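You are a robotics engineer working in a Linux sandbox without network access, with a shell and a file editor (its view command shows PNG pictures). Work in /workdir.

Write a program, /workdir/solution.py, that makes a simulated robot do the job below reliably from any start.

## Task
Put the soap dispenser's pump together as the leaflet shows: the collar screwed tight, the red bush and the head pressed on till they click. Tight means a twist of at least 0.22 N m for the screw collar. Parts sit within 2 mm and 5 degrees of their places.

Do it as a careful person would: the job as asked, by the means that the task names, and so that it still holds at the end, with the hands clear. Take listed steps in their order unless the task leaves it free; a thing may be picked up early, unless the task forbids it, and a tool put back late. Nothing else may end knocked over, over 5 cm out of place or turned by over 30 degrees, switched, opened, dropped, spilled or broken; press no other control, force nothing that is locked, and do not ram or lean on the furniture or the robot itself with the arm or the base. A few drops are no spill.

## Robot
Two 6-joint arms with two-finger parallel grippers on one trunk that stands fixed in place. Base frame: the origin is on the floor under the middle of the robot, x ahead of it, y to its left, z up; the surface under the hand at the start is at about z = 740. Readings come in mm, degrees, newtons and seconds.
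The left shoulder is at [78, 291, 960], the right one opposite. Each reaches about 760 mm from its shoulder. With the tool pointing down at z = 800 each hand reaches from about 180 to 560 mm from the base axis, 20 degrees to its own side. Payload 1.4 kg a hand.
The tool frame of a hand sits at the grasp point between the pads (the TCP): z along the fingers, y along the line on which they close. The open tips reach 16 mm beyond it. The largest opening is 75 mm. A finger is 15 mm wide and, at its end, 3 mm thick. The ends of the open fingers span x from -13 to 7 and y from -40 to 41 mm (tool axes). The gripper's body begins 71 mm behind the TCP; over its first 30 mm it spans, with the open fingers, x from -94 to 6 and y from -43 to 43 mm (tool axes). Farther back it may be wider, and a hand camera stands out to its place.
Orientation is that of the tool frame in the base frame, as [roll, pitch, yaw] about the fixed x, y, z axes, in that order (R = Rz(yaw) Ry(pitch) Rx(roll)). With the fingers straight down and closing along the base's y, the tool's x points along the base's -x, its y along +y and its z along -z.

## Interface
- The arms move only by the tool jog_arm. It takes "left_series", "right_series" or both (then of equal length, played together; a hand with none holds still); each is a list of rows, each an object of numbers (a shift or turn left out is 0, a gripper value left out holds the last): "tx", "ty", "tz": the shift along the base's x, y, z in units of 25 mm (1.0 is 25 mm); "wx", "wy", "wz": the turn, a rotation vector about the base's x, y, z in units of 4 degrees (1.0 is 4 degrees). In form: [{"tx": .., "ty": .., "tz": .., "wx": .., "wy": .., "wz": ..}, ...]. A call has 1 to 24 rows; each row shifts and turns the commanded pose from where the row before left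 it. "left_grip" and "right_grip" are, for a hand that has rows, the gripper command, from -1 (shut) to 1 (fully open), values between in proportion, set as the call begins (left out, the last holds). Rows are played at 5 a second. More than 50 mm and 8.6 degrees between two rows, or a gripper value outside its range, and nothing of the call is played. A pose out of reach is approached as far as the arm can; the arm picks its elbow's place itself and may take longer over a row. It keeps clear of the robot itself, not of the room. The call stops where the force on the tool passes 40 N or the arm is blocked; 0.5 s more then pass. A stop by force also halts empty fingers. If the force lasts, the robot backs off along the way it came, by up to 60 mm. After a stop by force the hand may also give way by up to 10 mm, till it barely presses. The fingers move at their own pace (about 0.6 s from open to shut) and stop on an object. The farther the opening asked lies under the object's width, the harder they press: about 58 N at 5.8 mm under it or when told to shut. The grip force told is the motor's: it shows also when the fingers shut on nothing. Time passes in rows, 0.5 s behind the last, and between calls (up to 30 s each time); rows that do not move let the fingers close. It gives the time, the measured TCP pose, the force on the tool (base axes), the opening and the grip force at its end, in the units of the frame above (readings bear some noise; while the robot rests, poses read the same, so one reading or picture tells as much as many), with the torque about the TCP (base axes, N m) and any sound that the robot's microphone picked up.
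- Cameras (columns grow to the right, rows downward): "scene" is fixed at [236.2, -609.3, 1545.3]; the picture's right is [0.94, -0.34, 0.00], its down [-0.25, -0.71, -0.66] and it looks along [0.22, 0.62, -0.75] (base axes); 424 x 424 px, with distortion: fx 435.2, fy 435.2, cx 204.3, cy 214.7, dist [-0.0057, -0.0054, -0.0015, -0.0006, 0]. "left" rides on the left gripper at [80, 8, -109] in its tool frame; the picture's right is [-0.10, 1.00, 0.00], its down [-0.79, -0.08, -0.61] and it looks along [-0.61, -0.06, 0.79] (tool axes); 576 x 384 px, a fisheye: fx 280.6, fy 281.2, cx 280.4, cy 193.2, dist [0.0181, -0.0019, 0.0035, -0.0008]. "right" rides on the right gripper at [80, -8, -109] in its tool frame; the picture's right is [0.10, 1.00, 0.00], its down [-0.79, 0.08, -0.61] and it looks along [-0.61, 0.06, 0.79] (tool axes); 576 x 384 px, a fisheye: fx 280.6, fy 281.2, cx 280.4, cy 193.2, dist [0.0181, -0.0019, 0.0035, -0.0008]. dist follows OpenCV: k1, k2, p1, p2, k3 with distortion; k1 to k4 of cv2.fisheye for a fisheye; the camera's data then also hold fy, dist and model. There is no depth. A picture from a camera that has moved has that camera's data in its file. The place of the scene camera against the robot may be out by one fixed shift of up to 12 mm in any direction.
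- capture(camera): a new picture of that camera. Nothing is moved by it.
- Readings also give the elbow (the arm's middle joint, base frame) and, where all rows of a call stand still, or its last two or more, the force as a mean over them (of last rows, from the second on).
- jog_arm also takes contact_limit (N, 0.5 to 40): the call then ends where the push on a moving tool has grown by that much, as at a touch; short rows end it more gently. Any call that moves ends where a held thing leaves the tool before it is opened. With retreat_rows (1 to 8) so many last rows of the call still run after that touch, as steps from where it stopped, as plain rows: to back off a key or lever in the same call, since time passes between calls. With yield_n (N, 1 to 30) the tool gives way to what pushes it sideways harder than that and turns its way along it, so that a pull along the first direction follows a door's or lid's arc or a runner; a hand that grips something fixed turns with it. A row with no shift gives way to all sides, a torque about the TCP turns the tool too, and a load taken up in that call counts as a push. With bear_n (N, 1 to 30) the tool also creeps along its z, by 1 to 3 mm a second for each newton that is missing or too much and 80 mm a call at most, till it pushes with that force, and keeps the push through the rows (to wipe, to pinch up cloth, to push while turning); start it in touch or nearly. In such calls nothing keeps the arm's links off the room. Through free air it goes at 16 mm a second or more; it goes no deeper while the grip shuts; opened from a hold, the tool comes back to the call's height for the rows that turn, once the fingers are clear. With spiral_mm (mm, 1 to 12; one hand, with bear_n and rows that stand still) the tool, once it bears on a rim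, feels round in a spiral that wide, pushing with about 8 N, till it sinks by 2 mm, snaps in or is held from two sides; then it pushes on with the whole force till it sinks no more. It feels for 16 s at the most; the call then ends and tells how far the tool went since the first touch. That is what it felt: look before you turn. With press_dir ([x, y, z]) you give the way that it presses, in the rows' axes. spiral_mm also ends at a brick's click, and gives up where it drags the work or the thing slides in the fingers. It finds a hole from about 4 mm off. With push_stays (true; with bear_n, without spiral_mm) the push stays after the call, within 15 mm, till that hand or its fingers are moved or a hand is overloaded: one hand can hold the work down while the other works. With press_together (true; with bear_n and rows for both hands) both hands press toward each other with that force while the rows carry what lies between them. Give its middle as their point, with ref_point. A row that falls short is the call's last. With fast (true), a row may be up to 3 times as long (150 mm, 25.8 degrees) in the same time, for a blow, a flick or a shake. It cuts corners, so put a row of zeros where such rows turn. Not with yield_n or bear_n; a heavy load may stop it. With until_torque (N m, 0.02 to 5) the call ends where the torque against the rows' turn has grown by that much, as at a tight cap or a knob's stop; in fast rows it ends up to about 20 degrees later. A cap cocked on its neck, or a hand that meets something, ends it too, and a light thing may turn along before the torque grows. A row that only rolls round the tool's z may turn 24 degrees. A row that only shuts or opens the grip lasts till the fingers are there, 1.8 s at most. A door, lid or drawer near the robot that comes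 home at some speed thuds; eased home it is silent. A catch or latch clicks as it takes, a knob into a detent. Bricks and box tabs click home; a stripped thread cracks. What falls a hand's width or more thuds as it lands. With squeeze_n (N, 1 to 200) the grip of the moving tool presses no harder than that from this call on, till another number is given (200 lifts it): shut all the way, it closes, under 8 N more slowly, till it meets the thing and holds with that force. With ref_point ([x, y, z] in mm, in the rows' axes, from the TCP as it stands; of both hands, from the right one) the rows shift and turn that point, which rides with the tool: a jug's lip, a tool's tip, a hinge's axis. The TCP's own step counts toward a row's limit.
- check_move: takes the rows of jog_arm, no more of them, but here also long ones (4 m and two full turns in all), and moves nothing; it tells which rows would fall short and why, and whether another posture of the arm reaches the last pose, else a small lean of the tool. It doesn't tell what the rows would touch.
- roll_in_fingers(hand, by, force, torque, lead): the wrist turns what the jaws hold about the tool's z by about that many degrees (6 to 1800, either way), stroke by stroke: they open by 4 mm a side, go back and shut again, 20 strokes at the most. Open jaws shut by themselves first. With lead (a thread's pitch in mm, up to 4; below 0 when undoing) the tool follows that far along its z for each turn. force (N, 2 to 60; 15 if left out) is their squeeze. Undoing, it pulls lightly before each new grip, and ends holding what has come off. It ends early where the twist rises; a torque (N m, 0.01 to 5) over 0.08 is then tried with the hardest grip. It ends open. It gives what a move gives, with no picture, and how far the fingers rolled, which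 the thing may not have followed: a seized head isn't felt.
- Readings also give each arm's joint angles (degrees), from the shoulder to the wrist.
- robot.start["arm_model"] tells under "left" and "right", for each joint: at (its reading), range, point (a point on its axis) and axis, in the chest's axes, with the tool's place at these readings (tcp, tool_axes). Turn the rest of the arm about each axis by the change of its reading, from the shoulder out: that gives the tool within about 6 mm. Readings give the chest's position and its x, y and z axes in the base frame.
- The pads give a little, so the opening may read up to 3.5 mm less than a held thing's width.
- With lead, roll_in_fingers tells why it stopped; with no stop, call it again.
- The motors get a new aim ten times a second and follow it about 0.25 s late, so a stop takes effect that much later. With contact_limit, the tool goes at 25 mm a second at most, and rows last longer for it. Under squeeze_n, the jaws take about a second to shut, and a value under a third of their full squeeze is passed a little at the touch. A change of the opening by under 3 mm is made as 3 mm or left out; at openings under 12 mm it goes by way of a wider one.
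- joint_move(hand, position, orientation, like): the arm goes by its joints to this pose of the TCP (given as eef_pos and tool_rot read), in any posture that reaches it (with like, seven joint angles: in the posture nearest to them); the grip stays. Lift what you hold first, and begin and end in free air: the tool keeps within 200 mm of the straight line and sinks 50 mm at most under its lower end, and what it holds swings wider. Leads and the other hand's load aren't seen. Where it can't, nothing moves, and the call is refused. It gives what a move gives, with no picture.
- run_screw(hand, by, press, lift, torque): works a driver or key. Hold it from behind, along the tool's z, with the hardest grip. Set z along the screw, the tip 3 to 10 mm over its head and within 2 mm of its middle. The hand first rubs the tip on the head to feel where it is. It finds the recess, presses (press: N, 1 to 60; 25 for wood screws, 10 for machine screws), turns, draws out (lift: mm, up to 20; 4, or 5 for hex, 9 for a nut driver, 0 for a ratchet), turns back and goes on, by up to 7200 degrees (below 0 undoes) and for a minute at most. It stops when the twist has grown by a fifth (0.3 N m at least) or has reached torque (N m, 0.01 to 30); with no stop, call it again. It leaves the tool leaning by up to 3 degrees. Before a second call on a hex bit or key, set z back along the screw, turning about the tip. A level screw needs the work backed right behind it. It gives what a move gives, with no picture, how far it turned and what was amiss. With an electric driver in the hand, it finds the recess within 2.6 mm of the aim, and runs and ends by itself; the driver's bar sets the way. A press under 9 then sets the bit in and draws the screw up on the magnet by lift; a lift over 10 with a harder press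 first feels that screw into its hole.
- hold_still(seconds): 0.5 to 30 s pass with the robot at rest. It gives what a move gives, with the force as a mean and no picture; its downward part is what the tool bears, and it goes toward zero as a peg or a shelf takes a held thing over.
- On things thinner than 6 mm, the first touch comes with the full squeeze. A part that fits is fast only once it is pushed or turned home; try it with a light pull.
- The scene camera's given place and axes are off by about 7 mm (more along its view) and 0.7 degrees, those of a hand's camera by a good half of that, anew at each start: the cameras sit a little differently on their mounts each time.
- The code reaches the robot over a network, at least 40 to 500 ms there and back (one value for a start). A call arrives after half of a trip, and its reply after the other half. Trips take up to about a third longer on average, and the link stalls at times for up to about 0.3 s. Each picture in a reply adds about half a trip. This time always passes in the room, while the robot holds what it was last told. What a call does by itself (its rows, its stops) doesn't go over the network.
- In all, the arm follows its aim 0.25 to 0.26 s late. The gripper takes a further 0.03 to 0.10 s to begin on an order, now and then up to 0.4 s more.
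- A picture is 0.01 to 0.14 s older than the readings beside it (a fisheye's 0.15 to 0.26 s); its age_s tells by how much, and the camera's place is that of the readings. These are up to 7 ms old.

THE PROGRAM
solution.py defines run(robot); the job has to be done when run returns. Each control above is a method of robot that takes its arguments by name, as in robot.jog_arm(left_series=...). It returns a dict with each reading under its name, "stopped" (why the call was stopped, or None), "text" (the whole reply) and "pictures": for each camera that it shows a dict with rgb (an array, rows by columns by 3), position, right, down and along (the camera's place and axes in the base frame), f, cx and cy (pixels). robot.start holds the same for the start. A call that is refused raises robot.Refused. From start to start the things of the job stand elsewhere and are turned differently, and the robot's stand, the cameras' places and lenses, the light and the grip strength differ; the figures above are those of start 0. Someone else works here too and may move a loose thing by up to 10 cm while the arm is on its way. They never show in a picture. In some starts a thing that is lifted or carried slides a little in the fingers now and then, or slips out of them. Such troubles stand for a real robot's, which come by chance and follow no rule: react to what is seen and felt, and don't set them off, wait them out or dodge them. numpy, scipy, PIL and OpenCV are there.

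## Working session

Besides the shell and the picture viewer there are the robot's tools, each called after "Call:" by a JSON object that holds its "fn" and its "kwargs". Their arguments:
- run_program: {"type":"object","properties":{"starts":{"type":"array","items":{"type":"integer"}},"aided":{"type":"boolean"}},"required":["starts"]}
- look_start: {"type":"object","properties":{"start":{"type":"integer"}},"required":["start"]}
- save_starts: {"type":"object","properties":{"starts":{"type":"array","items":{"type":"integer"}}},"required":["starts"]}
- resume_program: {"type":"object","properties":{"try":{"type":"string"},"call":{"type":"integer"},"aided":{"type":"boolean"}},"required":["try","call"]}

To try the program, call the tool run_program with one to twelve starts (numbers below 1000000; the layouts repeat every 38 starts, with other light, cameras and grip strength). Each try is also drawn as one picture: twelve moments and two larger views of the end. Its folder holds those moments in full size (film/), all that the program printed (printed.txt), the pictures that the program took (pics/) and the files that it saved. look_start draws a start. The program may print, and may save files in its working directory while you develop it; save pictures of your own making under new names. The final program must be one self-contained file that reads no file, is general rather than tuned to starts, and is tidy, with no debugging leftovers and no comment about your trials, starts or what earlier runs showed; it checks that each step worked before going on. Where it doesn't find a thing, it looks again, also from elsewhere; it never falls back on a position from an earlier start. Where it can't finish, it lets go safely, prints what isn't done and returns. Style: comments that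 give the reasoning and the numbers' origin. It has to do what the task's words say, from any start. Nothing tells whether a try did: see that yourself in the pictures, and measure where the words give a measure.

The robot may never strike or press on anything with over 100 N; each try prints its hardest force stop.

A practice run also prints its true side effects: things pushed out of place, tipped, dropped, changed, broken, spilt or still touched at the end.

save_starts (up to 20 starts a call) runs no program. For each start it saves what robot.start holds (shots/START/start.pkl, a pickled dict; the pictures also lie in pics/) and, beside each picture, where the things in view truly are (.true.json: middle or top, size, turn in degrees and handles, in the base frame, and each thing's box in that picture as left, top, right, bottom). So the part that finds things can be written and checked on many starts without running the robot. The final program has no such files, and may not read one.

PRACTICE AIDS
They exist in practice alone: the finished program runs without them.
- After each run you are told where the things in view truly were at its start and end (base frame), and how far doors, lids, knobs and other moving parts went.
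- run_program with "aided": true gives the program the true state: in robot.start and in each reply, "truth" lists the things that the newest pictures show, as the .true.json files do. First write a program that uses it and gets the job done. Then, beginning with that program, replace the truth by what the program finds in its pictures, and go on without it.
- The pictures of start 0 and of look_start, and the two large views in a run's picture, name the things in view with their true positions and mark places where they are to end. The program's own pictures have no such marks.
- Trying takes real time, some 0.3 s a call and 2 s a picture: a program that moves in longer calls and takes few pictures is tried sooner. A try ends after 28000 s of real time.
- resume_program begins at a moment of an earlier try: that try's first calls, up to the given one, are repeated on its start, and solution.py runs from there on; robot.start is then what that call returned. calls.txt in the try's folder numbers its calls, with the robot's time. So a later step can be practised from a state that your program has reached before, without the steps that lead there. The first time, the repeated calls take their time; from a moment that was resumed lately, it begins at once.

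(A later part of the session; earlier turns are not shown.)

```bash
cd /workdir && cat src/f_arm.py src/g_room.py
```

```text
# ======================================================================================
# Moving an arm.
# ======================================================================================

class Trouble(Exception):
    """A step didn't work; the text says how."""


# Friction stops each motor this far short of its aim, give or take SCATTER (degrees).
DEAD_BAND = np.array([0.19, 0.48, 0.40, 0.28, 0.31, 0.25])
SCATTER = 0.13
STIFFNESS = np.array([80, 80, 80, 10, 10, 10])      # N m a radian, from pressing on the table
OPEN = 75.0


def between(A, B, share):
    """The pose part of the way from A to B, on a straight line."""
    return nudge(A, share * gap(A, B))


def ramp_to(a, b, pace, turning=6.5):
    """Even steps from one posture to another: `pace` mm and `turning` degrees of the tool at most."""
    tools = links(a + (b - a) * np.linspace(0, 1, 5)[:, None])[:, 6]
    steps = np.array([gap(A, B) for A, B in zip(tools, tools[1:])])
    rows = max(norm(steps[:, :3]).max() / pace, norm(steps[:, 3:]).max() / turning, np.abs(b - a).max() / 40)
    count = int(4 * rows) + 1
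    return a + (b - a) * np.arange(1, count + 1)[:, None] / count


class Arm:
    """Moves are planned in the motors' angles and handed over as rows of tool steps, so that each
    joint's dead band can be made up for by itself."""

    def __init__(self, side, robot, belief):
        self.side, self.robot, self.belief = side, robot, belief
        self.other, self.grey, self.clicked = None, None, False
        self.load, self.width = None, 0     # what the fingers hold, and how wide it is there
        self.last_seen = None               # the load's last fit in this hand's camera: pose and share
        self.missed = []                    # grips since the last that held: width and the tool's x axis
        self.note(robot.start)
        self.aim = self.q.copy()        # where the motors were last told to go
        self.shy = 0.0                  # further room that the robot has asked for between the arms

    @property
    def q(self):
        return self.belief.motors[self.side]

    @property
    def tool(self):
        return self.belief.at(self.side)

    def note(self, reply):
        """Takes the readings of a reply.  The joint angles are rounded to 0.1 degree, which is
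        0.7 mm at the tool, so they are refined by the tool's and the elbow's readings."""
        side, mirror = self.side, 1 if self.side == 'right' else -1
        a = reply[side + '_joint angles']
        rough = np.array([mirror * a[0], a[1], a[3], a[4], mirror * (a[5] - 90), mirror * a[6]])
        roll, pitch, yaw = reply[side + '_tool_rot']
        read = pose(np.subtract(reply[side + '_eef_pos'], SHOULDERS[side]),
                    turn(yaw * EZ) @ turn(pitch * EY) @ turn(roll * EX))
        elbow = np.subtract(reply[side + '_elbow'], SHOULDERS[side])

        def misses(step):
            frames = links(rough + step)
            off = gap(read, frames[6])
            return np.r_[step / 0.04, off[:3] / 0.1, off[3:] / 0.04, (frames[2, :3, 3] - elbow) / 0.1]

        self.belief.move(side, rough - np.linalg.lstsq(slopes(misses, 6), misses(np.zeros(6)), rcond=None)[0])
        self.opening = reply[side + '_grip_width']
        self.force = np.array(reply.get(side + '_mean force', reply[side + '_wrist_force']))
        self.clicked |= 'snap' in str(reply.get('heard'))
        self.reply = reply

    def motors_for(self, T):
        """The motors' angles that truly put the tool at T (or a stack); NaN where none do."""
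        true = joints_for(inverse(self.belief.values[self.side + ' base']) @ T)
        q = true
        for _ in range(2):
            q = q + true - self.belief.true_joints(self.side, q)
        return np.where(((q > RANGES[:, 0]) & (q < RANGES[:, 1])).all(-1, keepdims=True), q, np.nan)

    def frames(self, q):
        return self.belief.values[self.side + ' base'] @ links(self.belief.true_joints(self.side, q))

    def play(self, aims, opening=None, **options):
        """Sends the motors through the aims, one a row.  Returns whether `until_torque` stopped it;
        any other stop is a trouble."""
        if opening is not None:
            options[self.side + '_grip'] = float(np.clip(2 * opening / OPEN - 1, -1, 1))
        aims = np.clip(aims, *(RANGES + (-3, 3)).T)
        aims = [q for a, b in zip([self.aim, *aims], aims) for q in ramp_to(a, b, 44, 7.5)]
        for first in range(0, len(aims), 24):
            batch = np.array([self.aim, *aims[first:first + 24]])
            tools = links(batch)[:, 6]
            steps = [np.r_[(B - A)[:3, 3] / 25, turn_vector(B[:3, :3] @ A[:3, :3].T) / 4]
                     for A, B in zip(tools, tools[1:])]
            rows = [dict(zip(('tx', 'ty', 'tz', 'wx', 'wy', 'wz'), step.tolist())) for step in steps]
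            try:
                self.note(self.robot.jog_arm(**{self.side + '_series': rows}, **options))
            except self.robot.Refused as refusal:
                raise Trouble('a move was refused: %s' % refusal)
            self.aim = batch[-1]
            # After a stop, or a row that fell short, the robot's own aim is about where the arm is.
            why = self.reply['stopped'] or 'short by' in self.reply['text'] and 'a pose was out of reach'
            if why:
                self.aim = self.q
                self.shy += 3 * ('the other arm' in self.reply['text'])
                if 'torque grew' in why:
                    return True
                raise Trouble(why.split(';')[0])
        return False

    def relax(self):
        """Stops pushing on whatever the hand touches."""
        self.play([self.q + self.sag(self.q)] * 3)

    def make_up(self, short):
        """The robot adds up the steps to an aim of its own, which drifts from ours by some millimetres.
        That shows in what the motors fall short by."""
        self.aim = self.aim - 0.3 * np.clip(short, -0.5, 0.5)

    def strain_for(self, q, push, twist=0.0):
        """How far beyond the postures q the motors must aim to push the load straight down with
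        `push` N, and to twist it clockwise with `twist` N m.  Aiming lower would not do: the
        wrist is so much softer than the arm that the hand would swerve."""
        point = carry(self.belief.values[self.load], SHAPES[self.load][0].middle) if self.load else 15 * EZ
        levers = adjoint(pose(-point)) @ joint_levers(q)
        down = -self.frames(q)[6, 2, :3]
        return np.degrees((np.degrees(push * down @ levers[:3]) / 1000 + twist * down @ levers[3:]) / STIFFNESS)

    def sag(self, q):
        """The strain that bears the load.  Only the bottle, with its 3 N, bends the arm: by up to 25 mm."""
        return self.strain_for(q, -3.0) if self.load == 'bottle' else 0.0

    def follow(self, path, pace=30.0, free=True, push=0.0, **options):
        """Goes through motor angles, `pace` mm a row at most, leading each joint by its dead band.
        Unless it is meant to touch something, the arm has to get there."""
        aims = []
        for a, b in zip([self.q, *path], path):
            way = np.clip((b - a) / 0.1, -1, 1)
            aims += [q + self.sag(q) + way * DEAD_BAND + (push and self.strain_for(q, push))
                     for q in ramp_to(a, b, pace)]
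        stopped = self.play(aims + aims[-1:], **options)
        if free:
            short = path[-1] - self.q
            missed = joint_levers(self.q) @ short
            if norm(missed[:3]) > 18 or norm(missed[3:]) > 4:
                log('SHORT', self.side, path[-1], self.q, self.other.q)
                self.relax()
                self.aim = self.q + self.sag(self.q)
                raise Trouble('the %s arm fell short of its aim' % self.side)
            self.make_up(short * (np.abs(b - a) > 0.3))
        return stopped

    def straight(self, goal, start=None):
        """Motor angles along the straight line to the tool pose `goal`."""
        start = self.tool if start is None else start
        step = gap(start, goal)
        count = int(max(norm(step[:3]) / 10, norm(step[3:]) / 5)) + 1
        return self.motors_for(np.array([between(start, goal, k / count) for k in range(1, count + 1)]))

    def line(self, goal, pace=15.0, **options):
        path = self.straight(goal)
        if np.isnan(path).any():
            raise Trouble('a straight move leaves the reach of the arm')
        return self.follow(path, pace, **options)

    def step_joints(self, change):
        """A small move of some joints, while the others rest in the middle of their dead bands."""
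        way, start = np.sign(change), self.q
        change = change + (way * SLACK + self.belief.slack[self.side]) * (way != 0)
        aim = start + change + self.sag(start) + way * DEAD_BAND
        self.play([(self.aim + aim) / 2, aim])
        self.make_up(start + change - self.q)

    def settle(self, goal, tip, across=0.4, along=1.0, tilt=1.0, axis=EZ, tries=10):
        """Brings the tool's point `tip` to where it is in the pose `goal`, within tolerances across
        and along an axis of the room.  Every joint that moves adds its scatter, so each step
        takes the few joints that promise the least error.  Returns whether it got there."""
        to_axis = swing(axis, EZ)
        for done in range(tries + 1):
            T = self.tool
            into = to_axis @ T[:3, :3]
            weigh = np.diag(1 / np.array([across, across, along, tilt, tilt, 5 * tilt]))
            weigh = weigh @ np.kron(np.eye(2), into) @ adjoint(pose(-tip))
            miss = weigh @ gap(T, goal)
            if max(norm(miss[:2]), abs(miss[2]), norm(miss[3:])) < 1:
                return True
            if done == tries:
                return False
            levers, best = weigh @ joint_levers(self.q), (np.inf, None)
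            for chosen in (np.arange(1, 64)[:, None] >> np.arange(6)) % 2 > 0:
                A, change = levers[:, chosen], np.zeros(6)
                change[chosen] = np.linalg.solve(A.T @ A + 1e-3 * np.eye(chosen.sum()), A.T @ miss)
                # Scatter counts half: an unlucky step can be taken again.
                cost = norm(miss - levers @ change) ** 2 + 0.5 * SCATTER ** 2 * np.sum(A * A)
                best = min(best, (cost, change), key=lambda option: option[0])
            self.step_joints(best[1])

    def fingers(self, opening, squeeze=None):
        options = {} if squeeze is None else {'squeeze_n': squeeze}
        self.play([self.aim] * (1 if squeeze is None else 6), opening, **options)

    def snap(self):
        return self.robot.capture(camera=self.side)['pictures'][self.side]

    def photo(self):
        return self.develop(self.snap())

    def develop(self, picture):
        """A View that also remembers who took it, and in which posture."""
        view = View(picture, self.grey)
        view.arm, view.q = self, self.q
        view.hands = gripper(self.opening), (gripper(self.other.opening), self.other.tool)
        return view


# ======================================================================================
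# Keeping clear: the arms as balls, against the things as the belief has them.
# ======================================================================================

# The robot's own stand, its mast and its shoulders.
STAND = [box('grey', (-200, 165), (-380, 380), (0, 905), 200), cup('grey', 70, 0, 895, 1600)] + [
    cup('grey', 75, 0, 895, 1020, (x, y, 0)) for x, y, _ in SHOULDERS.values()]
FAR = 40.0          # clearances are told up to this
LOT = np.random.default_rng(0)


def finger_balls(opening):
    """Balls (x, y, z, radius) that fill the two fingers, in the tool's frame."""
    balls = []
    for z in (14.5, 12, 9, 5, 0, -6, -13, -22, -33, -46):
        radius = np.interp(z, (-58, -13, 16), (11, 3.1, 1.3))
        near, far = np.interp(z, (-58, 16), (9.5, 7)) - radius, np.interp(z, (-58, 16), (-68, -5.5)) + radius
        y = opening / 2 + radius + np.interp(z, (-58, 16), (2, 0))
        for x in np.linspace(near, far, int((near - far) / max(2 * radius, 4)) + 2):
            balls += [(x, y, z, radius), (x, -y, z, radius)]
    return np.array(balls)


def arm_balls(side, opening):
    """Balls round an arm, by link.  The hand has the fingers, their roots, the plate that these run on,
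    the motor and the camera on its bracket.  The balls are a little larger than what they stand for."""
    roots = [(x, y, -63, 13.5) for x in np.linspace(-84, -1, 7) for y in (opening / 2 + 15, -opening / 2 - 15)]
    plate = [(x, y, -85, 19) for x in np.linspace(-79, -9, 4) for y in np.linspace(-29, 29, 4)]
    motor = [(-44, 0, -115, 38), (-44, 0, -145, 40)]
    camera = [(x, MOUNTS[side][1, 3], z, radius)
              for x, z, radius in ((84, -113, 26), (55, -128, 12), (30, -130, 12), (5, -130, 12))]
    return {1: np.array([(0, 0, z, 50) for z in (180, 220)]),
            2: np.array([(0, 0, 10, 54), (-38, 0, 40, 78), (-42, 0, 90, 50), (-33, 0, 130, 42), (-23, 0, 170, 40),
                         (-10, 0, 210, 42), (0, 0, 252, 48)]),
            4: np.array([(0, 0, 0, 44), (-38, 0, 0, 38), (-72, 0, 0, 38)]),
            6: np.vstack([finger_balls(opening), roots, plate, motor, camera])}


def load_balls(name):
    """Balls round a carried thing, in its own frame."""
    balls = []
    for solid in SHAPES[name]:
        if isinstance(solid, Round):
            ends = min(solid.radius / 2, (solid.high - solid.low) / 2)
            heights = np.linspace(solid.low + ends, solid.high - ends, int((solid.high - solid.low) / 10) + 2)
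            balls += [(0, 0, z, solid.radius) for z in heights]
        else:
            balls += [(*corner, 3) for corner in solid.corners]
    return np.array(balls)


def placed_balls(arm, q, opening, with_load, as_read=False):
    """Centres (posture, ball, xyz) and radii of an arm's balls for a stack of postures: where they
    truly are, or where the robot takes them to be."""
    frames, sets = pose(SHOULDERS[arm.side]) @ links(q) if as_read else arm.frames(q), arm_balls(arm.side, opening)
    if with_load and arm.load:
        balls = load_balls(arm.load)
        sets[6] = np.vstack([sets[6], np.c_[carry(arm.belief.values[arm.load], balls[:, :3]), balls[:, 3]]])
    centres = [np.einsum('nij,mj->nmi', frames[:, k, :3, :3], balls[:, :3]) + frames[:, k, None, :3, 3]
               for k, balls in sets.items()]
    return np.concatenate(centres, 1), np.concatenate([balls[:, 3] for balls in sets.values()])


def ball_clearance(centres, radii, bodies):
    """The least distance, for each row of balls, to the bodies [(solids, pose)]."""
    out = np.full(centres.shape[:2], FAR)
    radii = np.broadcast_to(radii, out.shape)
    for solids, T in bodies:
        back = inverse(T)
        for solid in solids:
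            near = norm(centres - carry(T, solid.middle)) < solid.extent + radii + FAR
            if near.any():
                out[near] = np.minimum(out[near], solid.distance(carry(back, centres[near])) - radii[near])
    return out.min(1)


def standing(belief, skip=()):
    """The things that aren't in a hand, as (solids, pose)."""
    return [(SHAPES[name], belief.at(name)) for name in SHAPES if {None, *SIDES, *skip}.isdisjoint(belief.chain(name))]


def clearance(arm, q, opening=None, skip=(), with_load=False, mind_other=True):
    """How far the arm stays from everything, in each of a stack of postures (-FAR if NaN)."""
    out, real = np.full(len(q), -FAR), ~np.isnan(q).any(1)
    opening = arm.opening if opening is None else opening
    if real.any():
        centres, radii = placed_balls(arm, q[real], opening, with_load)
        least = np.minimum((centres[..., 2] - radii).min(1) - TABLE,
                           ball_clearance(centres, radii, standing(arm.belief, skip) + [(STAND, np.eye(4))]))
        other = apart(arm, q[real], opening, arm.other.q[None], None, with_load) if mind_other else FAR
        out[real] = np.minimum(least, other)
    return out


def apart(arm, q, opening, others, other_opening=None, with_load=False):
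    """How far the arm, in each of the postures q, stays from the other arm in all the postures
    `others`; without an opening given, the other one is as it is, load and all.  The robot stops
    an arm that by its own readings would meet the other behind the hand, so that counts too."""
    def placed(as_read):
        return (placed_balls(arm, q, opening, with_load, as_read),
                placed_balls(arm.other, others, other_opening or arm.other.opening, not other_opening, as_read))

    def least(ours, theirs, mine=None, yours=None):
        gaps = cdist(ours[0][:, :mine].reshape(-1, 3), theirs[0][:, :yours].reshape(-1, 3))
        gaps -= np.tile(theirs[1][:yours], len(others))
        return (gaps.min(1).reshape(len(q), -1) - ours[1][:mine]).min(1)

    read, behind = placed(True), sum(len(balls) for link, balls in arm_balls(arm.side, OPEN).items() if link < 6)
    guarded = np.minimum(least(*read, mine=behind), least(*read, yours=behind))
    return np.minimum(least(*placed(False)), guarded - arm.shy - arm.other.shy)


def route(arm, goal, room=14.0):
    """Postures that take the arm and its load to the posture `goal`, `room` mm clear of everything
    (less close to either end, if it begins or ends in a tight place).  None if there is no way."""
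    ends, heavy = np.array([arm.q, goal]), arm.load == 'bottle'
    room += 10 * heavy      # the sag under the bottle's weight is known to some 8 mm only
    tight, tools = clearance(arm, ends, with_load=True), arm.frames(ends)[:, 6]

    def clear(q):
        away = norm(arm.frames(q)[:, 6, None, :3, 3] - tools[:, :3, 3])
        return clearance(arm, q, with_load=True) >= np.minimum(room, (tight - 1.5 + 0.1 * away).min(1))

    def free(a, b):
        q = a + (b - a) * np.linspace(0, 1, int(np.abs(b - a).max() / 1.2) + 2)[:, None]
        return clear(np.vstack([q[1:3], q[::7], q[-3:]])).all() and clear(q).all()

    if tight[1] < 0:
        return None
    if free(*ends):
        return [goal]
    # Stops on the way: drawn up or back from either end, and scattered round the ends and home.
    # The shortest way over them is tried, and a leg that proves blocked is struck out.
    drawn = [shifted(T, d * way) for T in tools for d in (20, 50, 90, 140)
             for way in (EZ, -T[:3, 2], unit(EZ - T[:3, 2]))]
    raised = [q + (0, -lift, fold, lift - fold, 0, 0) for q in ends
              for lift, fold in ((10, 0), (20, 0), (25, 20), (40, 30))]
    scattered = LOT.normal([*ends, HOME[arm.side]], (20, 12, 15, 20, 20, 20), (40, 3, 6))
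    # The bottle goes round things rather than over them: from low down it would land on its foot.
    if heavy:
        aside = unit(np.cross(tools[1, :3, 3] - tools[0, :3, 3], EZ))
        drawn += [shifted(between(*tools, share), up * EZ + off * aside) for share in (0, 0.25, 0.5, 0.75, 1)
                  for up in (0, 20, 40, 70) for off in range(-120, 121, 30)]
    stops = np.clip(np.vstack([arm.motors_for(np.array(drawn)), raised, HOME[arm.side], *scattered]), *RANGES.T)
    stops = np.vstack([ends, stops[clear(stops)]])
    heights = heavy * np.maximum(arm.frames(stops)[:, 6, 2, 3] - tools[:, 2, 3].max(), 0)
    legs = (cdist(*[stops * (1, 1, 0.8, 0.5, 0.4, 0.15)] * 2) ** 1.2 + 8) * (1 + np.add.outer(heights, heights) / 30)
    tried = set()
    while len(tried) < 400:
        before = dijkstra(legs, indices=1, return_predecessors=True)[1]
        way = [0]
        while before[way[-1]] >= 0:
            way.append(before[way[-1]])
        if way[-1] != 1:
            return None
        for a, b in zip(way, way[1:]):
            if (a, b) not in tried:
                tried.add((a, b))
                if not free(stops[a], stops[b]):
                    legs[a, b] = legs[b, a] = np.inf
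                    break
        else:
            return list(stops[way[1:]])
    return None


def bearing(arm, point):
    """The direction of a point from an arm's shoulder."""
    x, y, _ = point - SHOULDERS[arm.side]
    return np.degrees(np.arctan2(y, x))


def hand_turn(heading, pitch):
    """The hand with its fingers down, then swung forward by `pitch`, seen to face `heading`."""
    return turn(heading * EZ) @ turn(-pitch * EY) @ np.diag([-1.0, 1, -1])


# Where an arm waits: above its own side of the table, clear of the middle.
HOME = {side: joints_for(pose((250, 40 * sign, 60), hand_turn(0, 15))) for side, sign in zip(SIDES, (1, -1))}


def travel(arm, goal, pace=35.0, opening=None):
    """Takes the arm to a posture by a free way; there the fingers go to `opening`.  If there is no
    way, the other arm goes home first; failing that, a narrower way will do."""
    if np.isnan(goal).any():
        raise Trouble('a place is out of reach of the %s arm' % arm.side)
    if norm(goal - arm.q) > 1.5:
        path = route(arm, goal)
        if path is None:
            away = route(arm.other, HOME[arm.other.side])
            if away is not None:
                arm.other.follow(away, pace)
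            path = route(arm, goal) or route(arm, goal, 7.0)
        if path is None:
            raise Trouble('no free way for the %s arm' % arm.side)
        arm.follow(path, pace)
    if opening is not None and abs(opening - arm.opening) > 2:
        arm.fingers(opening)


def ready_fingers(arm, opening):
    """Sets the opening.  The hand goes home first if the fingers would meet anything on their way."""
    if min(clearance(arm, arm.q[None], width)[0] for width in np.linspace(arm.opening, opening, 5)) < 8:
        travel(arm, HOME[arm.side])
    arm.fingers(opening)


def make_way(arm, postures):
    """Sends the other arm home if it is near where this one is going."""
    if apart(arm, postures, OPEN, arm.other.q[None], with_load=True).min() < 35:
        travel(arm.other, HOME[arm.other.side])
```

```bash
cd /workdir && cat src/c_parts.py src/e_belief.py src/l_screw.py
```

```text
# ======================================================================================
# The things of the job, each with its foot at z = 0.  Their measures come from fitting these
# shapes to close pictures of them.
# ======================================================================================

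SHAPES = {
    'ring': [Round('orange', [(11.3, 0), (12.1, 0), (12.9, 2), (12.9, 5.9), (16.4, 5.9), (16.4, 9.9), (11.3, 9.9)])],
    'barrel': [Round('white', [(4, 0), (8.7, 0), (10.8, 4), (10.8, 68.7), (16, 68.7), (16, 71.8), (10.8, 71.8),
                               (10.8, 80.2), (8.75, 80.2), (8.75, 6), (4, 2)])],
    'tube': [Round('yellow', [(0, 0), (3, 0), (3, 60), (8.1, 60), (8.1, 70), (6.5, 70), (2, 64), (0, 64)])],
    'ball': [Round('blue', [(6 * np.sin(a), 6 - 6 * np.cos(a)) for a in np.linspace(0, np.pi, 19)])],
    'spring': [cup('steel', 8, 0, 0, 36)],
    'piston': [Round('grey', [(0, 0), (7.45, 0), (8.25, 0.8), (8.25, 11.3), (7.45, 12.1), (4.7, 12.1), (4.7, 65.2),
                              (3.3, 66.6), (0, 66.6)])],
    'bush': [Round('crimson', [(6.3, 0), (7.3, 0), (8.2, 2), (8.2, 6), (10.6, 6), (10.6, 15.1),
                               (5.3, 15.1), (5.3, 9)])],
    'collar': [Round('teal', [(17.5, 0), (20.6, 0), (20.6, 22.5), (11.7, 22.5), (11.7, 20.4), (17.5, 20.4)])],
    'head': [Round('teal', [(5, 0), (7.8, 0), (7.8, 11.8), (15.9, 15.6), (15.9, 24.5), (12.6, 25.8),
                            (0, 25.8), (0, 12), (5, 12)]),
             Block('teal', [(x, side * y, z) for x, y in ((13, 6.6), (41.1, 3.55))
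                            for side in (1, -1) for z in (17.3, 22.7)])],
    'bottle': [Round('green', [(0, 0), (28, 0), (30, 2), (30, 34.2), (0, 34.2)]),
               cup('teal', 30.1, 0, 34.2, 89.2),
               Round('green', [(0, 89.2), (30, 89.2), (30, 105.7), (16.5, 124.2), (16.5, 142),
                               (13.25, 142), (13.25, 100), (0, 100)])],
    # The two drying boards with their holders and pegs, and the leaflet on its stand.
    'long': [box('wood', (-160, 160), (-44.2, 44.2), (0, 12), 2), cup('wood', 7, 4, 12, 74, (128, 0, 0)),
             cup('wood', 11.8, 9.3, 12, 20, (64, 0, 0)), cup('wood', 16.3, 13.8, 12, 19.6),
             cup('wood', 5.3, 0, 12, 25.6, (-64, 0, 0))],
    'short': [box('wood', (-128, 128), (-44.2, 44.2), (0, 12), 2), cup('wood', 13.7, 11.2, 12, 62, (-96, 0, 0)),
              cup('wood', 5, 3, 12, 18, (-32, 0, 0)), cup('wood', 4.4, 0, 12, 31.4, (32, 0, 0)),
              cup('wood', 11.3, 8.8, 12, 20, (96, 0, 0))],
    'leaflet': [Block('white', [(x, y, z) for y in (-210, 210) for x, z in ((0, 0), (193, 0), (133, 265))], 4)]}


def gripper(opening):
    """The fingers (a tip and a root each) and, last, the body behind them, in the tool's frame.
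    A section gives z, the edge towards the camera and the far edge (x), inner and outer face (y)."""
    sections = [(15.1, 6.9, -5.9, -0.1, 2.6), (-12.9, 7.9, -29.6, 0.7, 6.8), (-58, 9.5, -67.8, 2.1, 23.7)]
    rings = [[(near, inner, z), (near, outer, z), (far, inner, z), (far, inner + 2, z)]
             for z, near, far, inner, outer in sections]
    fingers = [Block('black', (np.array(a + b) + [0, opening / 2, 0]) * [1, side, 1])
               for a, b in zip(rings, rings[1:]) for side in (1, -1)]
    reach = max(45, opening / 2 + 26)
    return fingers + [box('black', (-94, 11), (-reach, reach), (-130, -53), 20)]


# ======================================================================================
# The arms' build, and the belief about where everything truly is.
# ======================================================================================

TABLE = 740.0
SIDES = ('left', 'right')
SHOULDERS = {'left': (60, 300, 960), 'right': (60, -300, 960)}
# From robot.start['arm_model']: for each joint the offset that leads to it, its axis and its
# built-in bend.  The joints are base, shoulder, elbow, wrist pitch, wrist yaw and roll.
LINKS = [((0, 0, 0), 2, 0), ((20, 0, 0), 1, 0), ((0, 0, 264), 1, -13.76),
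         ((0, 0, 252.24), 1, 13.76), ((0, 0, 74), 0, 0), ((0, 0, 0), 2, 0)]
TOOL = pose((44, 0, 166.3))
# The joints' ranges, less a few degrees; the elbow is also kept off its straight position.
RANGES = np.array([(-140, 140), (-80, 110), (42, 168), (-84, 84), (-84, 84), (-113, 113)])
MOUNTS = {'left': pose((80, 8, -109), turn((-28.50, -31.35, 91.73))),
          'right': pose((80, -8, -109), turn((-30.61, -27.72, 81.03)))}
# Half the slack between each motor and its link, measured with the hand cameras.
SLACK = np.array([0.11, 0.025, 0.0, 0.03, 0.085, 0.03])


def links(q):
    """The frames behind the six joints and the tool's frame, from the arm's base.  q may be a stack."""
    T, frames = np.eye(4), []
    for j, (offset, axis, bend) in enumerate(LINKS):
        a, u, v = np.radians(q[..., j] + bend), (axis + 1) % 3, (axis + 2) % 3
        step = np.zeros(q.shape[:-1] + (4, 4)) + pose(offset)
        step[..., u, u] = step[..., v, v] = np.cos(a)
        step[..., v, u], step[..., u, v] = np.sin(a), -np.sin(a)
        T = T @ step
        frames.append(T)
    return np.stack(frames + [T @ TOOL], -3)


def joints_for(T):
    """The joint angles for tool poses given from the arm's base; NaN where out of reach."""
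    R = T[..., :3, :3]
    x, y, z = np.moveaxis(T[..., :3, 3] - R @ TOOL[:3, 3], -1, 0)
    base = np.arctan2(y, x)
    c, s = np.cos(base)[..., None], np.sin(base)[..., None]
    ahead, aside = c * R[..., 0, :] + s * R[..., 1, :], c * R[..., 1, :] - s * R[..., 0, :]
    dip = np.arctan2(ahead[..., 2], R[..., 2, 2]) % (2 * np.pi)
    upper, fore, wrist = (LINKS[j][0][2] for j in (2, 3, 4))
    r, z = np.hypot(x, y) - LINKS[1][0][0] - wrist * np.sin(dip), z - wrist * np.cos(dip)
    cosine = (r * r + z * z - upper ** 2 - fore ** 2) / (2 * upper * fore)
    elbow = np.arccos(np.where(np.abs(cosine) < 1, cosine, np.nan))
    shoulder = np.arctan2(r, z) - np.arctan2(fore * np.sin(elbow), upper + fore * np.cos(elbow))
    q = [base, shoulder, elbow, dip - shoulder - elbow, -np.arcsin(np.clip(aside[..., 2], -1, 1)),
         np.arctan2(aside[..., 0], aside[..., 1])]
    return np.degrees(np.stack(q, -1)) - [bend for _, _, bend in LINKS]


def adjoint(T):
    """Turns a nudge of the frame T into the same motion as a nudge of the frame T is given in."""
    A = np.kron(np.eye(2), T[:3, :3])
    A[:3, 3:] = np.radians(np.cross(T[:3, 3], T[:3, :3].T).T)
    return A


def joint_levers(q):
    """The nudge of the tool for one degree of each joint."""
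    frames = links(q)
    back = inverse(frames[6])
    return np.array([adjoint(back @ frames[j])[:, 3 + LINKS[j][1]] for j in range(6)]).T


def error_terms(q):
    """How an arm's 16 joint errors add to its motors' angles: six fixed offsets, the droop of the
    four loaded joints (as the sine of their link's lean), and six that wander as the arm moves."""
    lean = np.radians(np.cumsum(q[..., 1:4], -1))
    A = np.zeros(q.shape + (16,)) + np.c_[np.eye(6), np.zeros((6, 4)), np.eye(6)]
    A[..., [1, 2, 3], [6, 7, 8]] = np.sin(lean)
    A[..., 4, 9] = -np.sin(np.radians(q[..., 4])) * np.cos(lean[..., 2])
    return A


def spread(*deviations):
    return np.diag(np.square(np.array(deviations, float)))


class Known:
    """A pose T, and by J how it is nudged by an error in each number of the belief."""

    def __init__(self, T, J):
        self.T, self.J = T, J

    def __matmul__(self, other):
        if isinstance(other, Known):
            return Known(self.T @ other.T, adjoint(inverse(other.T)) @ self.J + other.J)
        return Known(self.T @ other, adjoint(inverse(other)) @ self.J)

    def seen_from(self, other):
        return Known(inverse(other.T), -adjoint(other.T) @ other.J) @ self


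class Belief:
    """One Kalman filter over the arms' errors, the cameras' mounts and the things' poses.

    The readings are several millimetres and degrees off, and the parts fit within one; so every
    picture is used to learn the arms along with the things.  A thing's pose is kept in the frame
    that it moves with: the room's, a hand's or another thing's."""

    WANDER = np.array([0.07, 0.05, 0.05, 0.08, 0.08, 0.08])     # what the model leaves unexplained

    def __init__(self, things):
        names = [side + what for side in SIDES for what in (' base', ' mount', ' joints')] + list(things)
        ends = np.cumsum([16 if name.endswith('joints') else 6 for name in names])
        self.slots = {name: slice(a, b) for name, a, b in zip(names, np.r_[0, ends], ends)}
        self.cov = np.zeros((ends[-1], ends[-1]))
        self.values, self.frames = {}, {}
        self.motors, self.slack = {}, {side: np.zeros(6) for side in SIDES}
        # The deviations are those of the arms and mounts from one setting-up to the next.
        for side in SIDES:
            self.put(side + ' base', pose(SHOULDERS[side]), spread(8, 5, 4, 0.4, 0.9, 0.4))
            self.put(side + ' mount', MOUNTS[side], spread(2.5, 2.5, 5, 0.35, 0.35, 0.35))
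            slot = self.slots[side + ' joints']
            self.values[side + ' joints'] = np.r_[np.zeros(6), 0.2, 0.1, 0.3, 0.3, np.zeros(6)]
            self.cov[slot, slot] = spread(0.8, 0.8, 0.8, 2.5, 2.5, 2.5, 0.4, 0.4, 0.4, 0.4, *self.WANDER)

    def fixed(self, T):
        return Known(T, np.zeros((6, len(self.cov))))

    def own(self, name):
        return Known(self.values[name], np.eye(len(self.cov))[self.slots[name]])

    def put(self, name, known, noise, frame='room'):
        """Sets a pose (plain or Known) within a frame, with added noise in its own axes."""
        known, slot = known if isinstance(known, Known) else self.fixed(known), self.slots[name]
        across = known.J @ self.cov
        within = across @ known.J.T + noise
        self.cov[slot], self.cov[:, slot] = across, across.T
        self.cov[slot, slot] = within
        self.values[name], self.frames[name] = known.T, frame

    def attach(self, name, frame, noise):
        self.put(name, self.where(name).seen_from(self.where(frame)), noise, frame)

    def loosen(self, name, noise):
        self.cov[self.slots[name], self.slots[name]] += noise

    def forget(self, name):
        self.values.pop(name, None)
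        self.frames.pop(name, None)

    def chain(self, name):
        """A thing's name, then those of the frames that it moves with; the last is None if it is lost."""
        return [name] if name in (*SIDES, 'room', None) else [name, *self.chain(self.frames.get(name))]

    def true_joints(self, side, q):
        return q + error_terms(q) @ self.values[side + ' joints']

    def where(self, name):
        """The Known pose in the room of a thing, or of a hand's tool."""
        if name == 'room':
            return self.fixed(np.eye(4))
        if name not in SIDES:
            return self.where(self.frames[name]) @ self.own(name)
        q = self.true_joints(name, self.motors[name]) + self.slack[name]
        arm = self.fixed(links(q)[6])
        arm.J[:, self.slots[name + ' joints']] = joint_levers(q) @ error_terms(self.motors[name])
        return self.own(name + ' base') @ arm

    def at(self, name):
        """The same as a plain pose."""
        if name == 'room':
            return np.eye(4)
        if name not in SIDES:
            return self.at(self.frames[name]) @ self.values[name]
        return self.values[name + ' base'] @ links(self.true_joints(name, self.motors[name]) + self.slack[name])[6]

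    def camera(self, side):
        return self.where(side) @ self.own(side + ' mount')

    def doubt(self, known):
        return known.J @ self.cov @ known.J.T

    def learn(self, known, info, pull):
        """Takes in a measured nudge of a Known pose, as its information and information * nudge."""
        gain = self.cov @ known.J.T @ np.linalg.inv(np.eye(6) + info @ self.doubt(known))
        step = gain @ pull
        self.cov = self.cov - gain @ info @ known.J @ self.cov
        self.cov = (self.cov + self.cov.T) / 2
        for name, value in self.values.items():
            mine = step[self.slots[name]]
            self.values[name] = nudge(value, mine) if value.ndim == 2 else value + mine

    def move(self, side, q):
        """Takes in the motors' new angles.  The links trail them by the slack."""
        change = q - self.motors.get(side, q)
        slack = np.clip(self.slack[side] - change, -SLACK, SLACK)
        self.shake(side, 1 - np.exp(-norm(change) / 25), 0.3 * np.abs(slack - self.slack[side]))
        self.motors[side], self.slack[side] = q, slack

    def shake(self, side, share, extra=0.0):
        """Forgets a share of the arm's wandering errors."""
        end = self.slots[side + ' joints'].stop
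        slot, kept = slice(end - 6, end), 1 - share
        self.values[side + ' joints'][-6:] *= kept
        self.cov[slot] *= kept
        self.cov[:, slot] *= kept
        self.cov[slot, slot] += np.diag((1 - kept ** 2) * self.WANDER ** 2 + extra ** 2)


# ======================================================================================
# Screwing the collar down.
# ======================================================================================

STACK = ['bottle', *SEATS][:-1]
WIDE = 52           # the opening with which the fingers swing back round the collar


def collar_grips(arm, centre, headings, pitch, raised=0):
    """Postures with the fingers round the collar.  Their tips stay at one height while it sinks."""
    foot = np.r_[centre[:2], TABLE + raised]
    return arm.motors_for(np.array([shifted(hand_on(143, heading, pitch), foot) for heading in headings]))


def longest_run(good):
    edges = np.flatnonzero(np.diff(np.r_[0, good, 0])).reshape(-1, 2)
    return np.arange(*max(edges, key=np.ptp, default=(0, 0)))


def plan_screwing(arm, foot):
    """For a bottle that stands at `foot`: how the other hand can hold its body, and which way and
    how far this one can then turn the collar.  Returns (cost, the turning arm, the holding hand's
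    pose, its way back, the stroke's headings, the turning hand's pitch), or just (inf,)."""
    holder = arm.other
    holds = np.array([shifted(hand_on(floor, bearing(holder, foot) + h, pitch), foot) for h in range(-180, 180, 15)
                      for pitch, floor in ((-65, 70), (-70, 70), (-70, 80), (-70, 90), (-76, 90), (74, 80), (82, 92))])
    backs = -50 * unit(holds[:, :3, 2] * (1, 1, 0))
    drawn = holds.copy()
    drawn[:, :3, 3] += backs
    q = np.array([holder.motors_for(holds), holder.motors_for(drawn)])
    room = np.min([clearance(holder, stage, OPEN, STACK, mind_other=False) for stage in q], 0)
    # A holding hand with its camera underneath sees the bottle poorly.
    costs = strain(q).max(0) / 4 + np.maximum(12 - room, 0) / 3 + (holds[:, 2, 0] < 0)
    headings, best = bearing(arm, foot) + np.arange(130, -131, -5), (np.inf,)
    for pitch in (15, 25, 35):
        # The turning hand must be able to rise from anywhere on its stroke.
        grips = np.array([collar_grips(arm, foot, headings, pitch, raised) for raised in (0, 25, 60)])
        usable = (clearance(arm, grips[0], WIDE, STACK, mind_other=False) > 10) & ~np.isnan(grips).any((0, 2))
        for k in np.flatnonzero((room > 4) & (costs < best[0] - 1) & usable.any()):
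            gaps = np.zeros(len(headings))
            gaps[usable] = apart(arm, grips[:, usable].reshape(-1, 6), WIDE, q[0, k][None], 62).reshape(3, -1).min(0)
            for margin in (10, 15, 20, 25):
                stroke = longest_run(gaps > margin)
                cost = costs[k] + 25 / max(len(stroke) - 5, 1) + (25 - margin) / 5
                if len(stroke) > 9 and cost < best[0]:
                    best = cost, arm, holds[k], backs[k], headings[stroke], pitch
    return best


def hold_bottle(holder, hold, back):
    belief = holder.belief
    planned = belief.at('bottle')[:3, 3]
    holder.fingers(OPEN)
    travel(holder, holder.motors_for(shifted(hold, back)))
    for away in (back / 2, 0):
        look(holder, ['bottle'])
        goal = shifted(hold, belief.at('bottle')[:3, 3] - planned + away)
        holder.line(goal)
    holder.settle(goal, 10 * EZ, across=1.0, along=2, tilt=1.5)
    holder.fingers(0, 50)
    log('   holding', holder.opening)
    if abs(holder.opening - 59) > 4:
        raise Trouble('the fingers did not close on the bottle')


def twists(arm):
    """The clockwise twist that an arm's motors put on the collar, and the least of it that the other's take up."""
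    return arm.reply[arm.side + '_moment'][2], -arm.reply[arm.other.side + '_moment'][2]


def tighten(arm, room):
    """Winds up the twist, for `room` degrees at most.  Returns whether it reached the mark."""
    arm.fingers(0, 55)
    start = arm.q
    for want in (0.5, 0.7, 0.8, 0.9) + (1.0,) * 8 + (1.2,) * 8:
        arm.play([arm.q + arm.strain_for(arm.q, 5, want)] * 3)
        log('   tighten', want, twists(arm), (arm.q - start)[5])
        if twists(arm)[0] > 0.48 and twists(arm)[1] > 0.3:
            return True
        if norm(gap(arm.frames(start)[6], arm.tool)[3:]) > room:
            break
    return False


def swing_round(arm, path, end):
    here = norm(path - arm.q).argmin()
    arm.follow(path[np.linspace(here, end, abs(end - here) + 1).round().astype(int)])


def screw(arms):
    """One hand holds the bottle, as it would spin on the table at 0.2 N m; the other turns."""
    belief = arms[0].belief
    foot = belief.at('bottle')[:3, 3]
    plan = min((plan_screwing(arm, foot) for arm in arms), key=lambda plan: plan[0])
    if len(plan) == 1:
        raise Trouble('no room for a hand on the bottle')
    _, arm, hold, back, headings, pitch = plan
    log('screw', plan[0], arm.side, headings[[0, -1]], pitch)
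    above = collar_grips(arm, foot, headings, pitch, 60)
    entry = strain(above).argmin()
    travel(arm.other, HOME[arm.other.side])
    travel(arm, above[entry], opening=WIDE)
    # Resting on the thread's start, the collar's foot is at 135 mm; screwed home, at 129.
    stand_on_axis(belief, 'collar', 133, 3)
    if not look(arm, ['collar', 'bottle'])['collar']:
        raise Gone('bottle')
    hold_bottle(arm.other, hold, back)
    path = collar_grips(arm, belief.at('collar')[:3, 3], headings, pitch)
    arm.line(arm.frames(path[entry])[6], 10)
    # The thread takes about two turns.  The last 20 degrees of a stroke are kept for tightening.
    for stroke in range(1100 // int(np.ptp(headings[:-4])) + 3):
        swing_round(arm, path, 0)
        if stroke < 3:
            look(arm, ['collar', 'bottle'])
            path = collar_grips(arm, belief.at('collar')[:3, 3], headings, pitch)
        arm.settle(arm.frames(path[0])[6], 13 * EZ, across=1.2, along=2, tilt=2)
        arm.fingers(0, 20)
        if abs(arm.opening - 40) > 3:
            raise Trouble('the fingers did not close on the collar')
        stopped = arm.follow(path[1:-4], free=False, push=5, until_torque=0.15)
        log('   stroke', stopped, twists(arm))
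        tight = (stopped or twists(arm)[0] > 0.2) and tighten(arm, 20)
        arm.relax()
        arm.fingers(WIDE)
        if tight:
            break
    else:
        raise Trouble('the collar does not get tight')
    swing_round(arm, path, entry)
    arm.follow([above[entry]], 15)
    arm.other.fingers(OPEN)
    arm.other.line(shifted(arm.other.tool, back))
    belief.loosen('bottle', spread(3, 3, 0, 0, 0, 10))
    stand_on_axis(belief, 'collar', 131, 3)
    found = [look(eye, ['bottle', 'collar'])['collar'] for eye in arms]
    log('   collar', found, belief.values['collar'][:3, 3])
    return not any(found) or belief.values['collar'][2, 3] < 132.5
```

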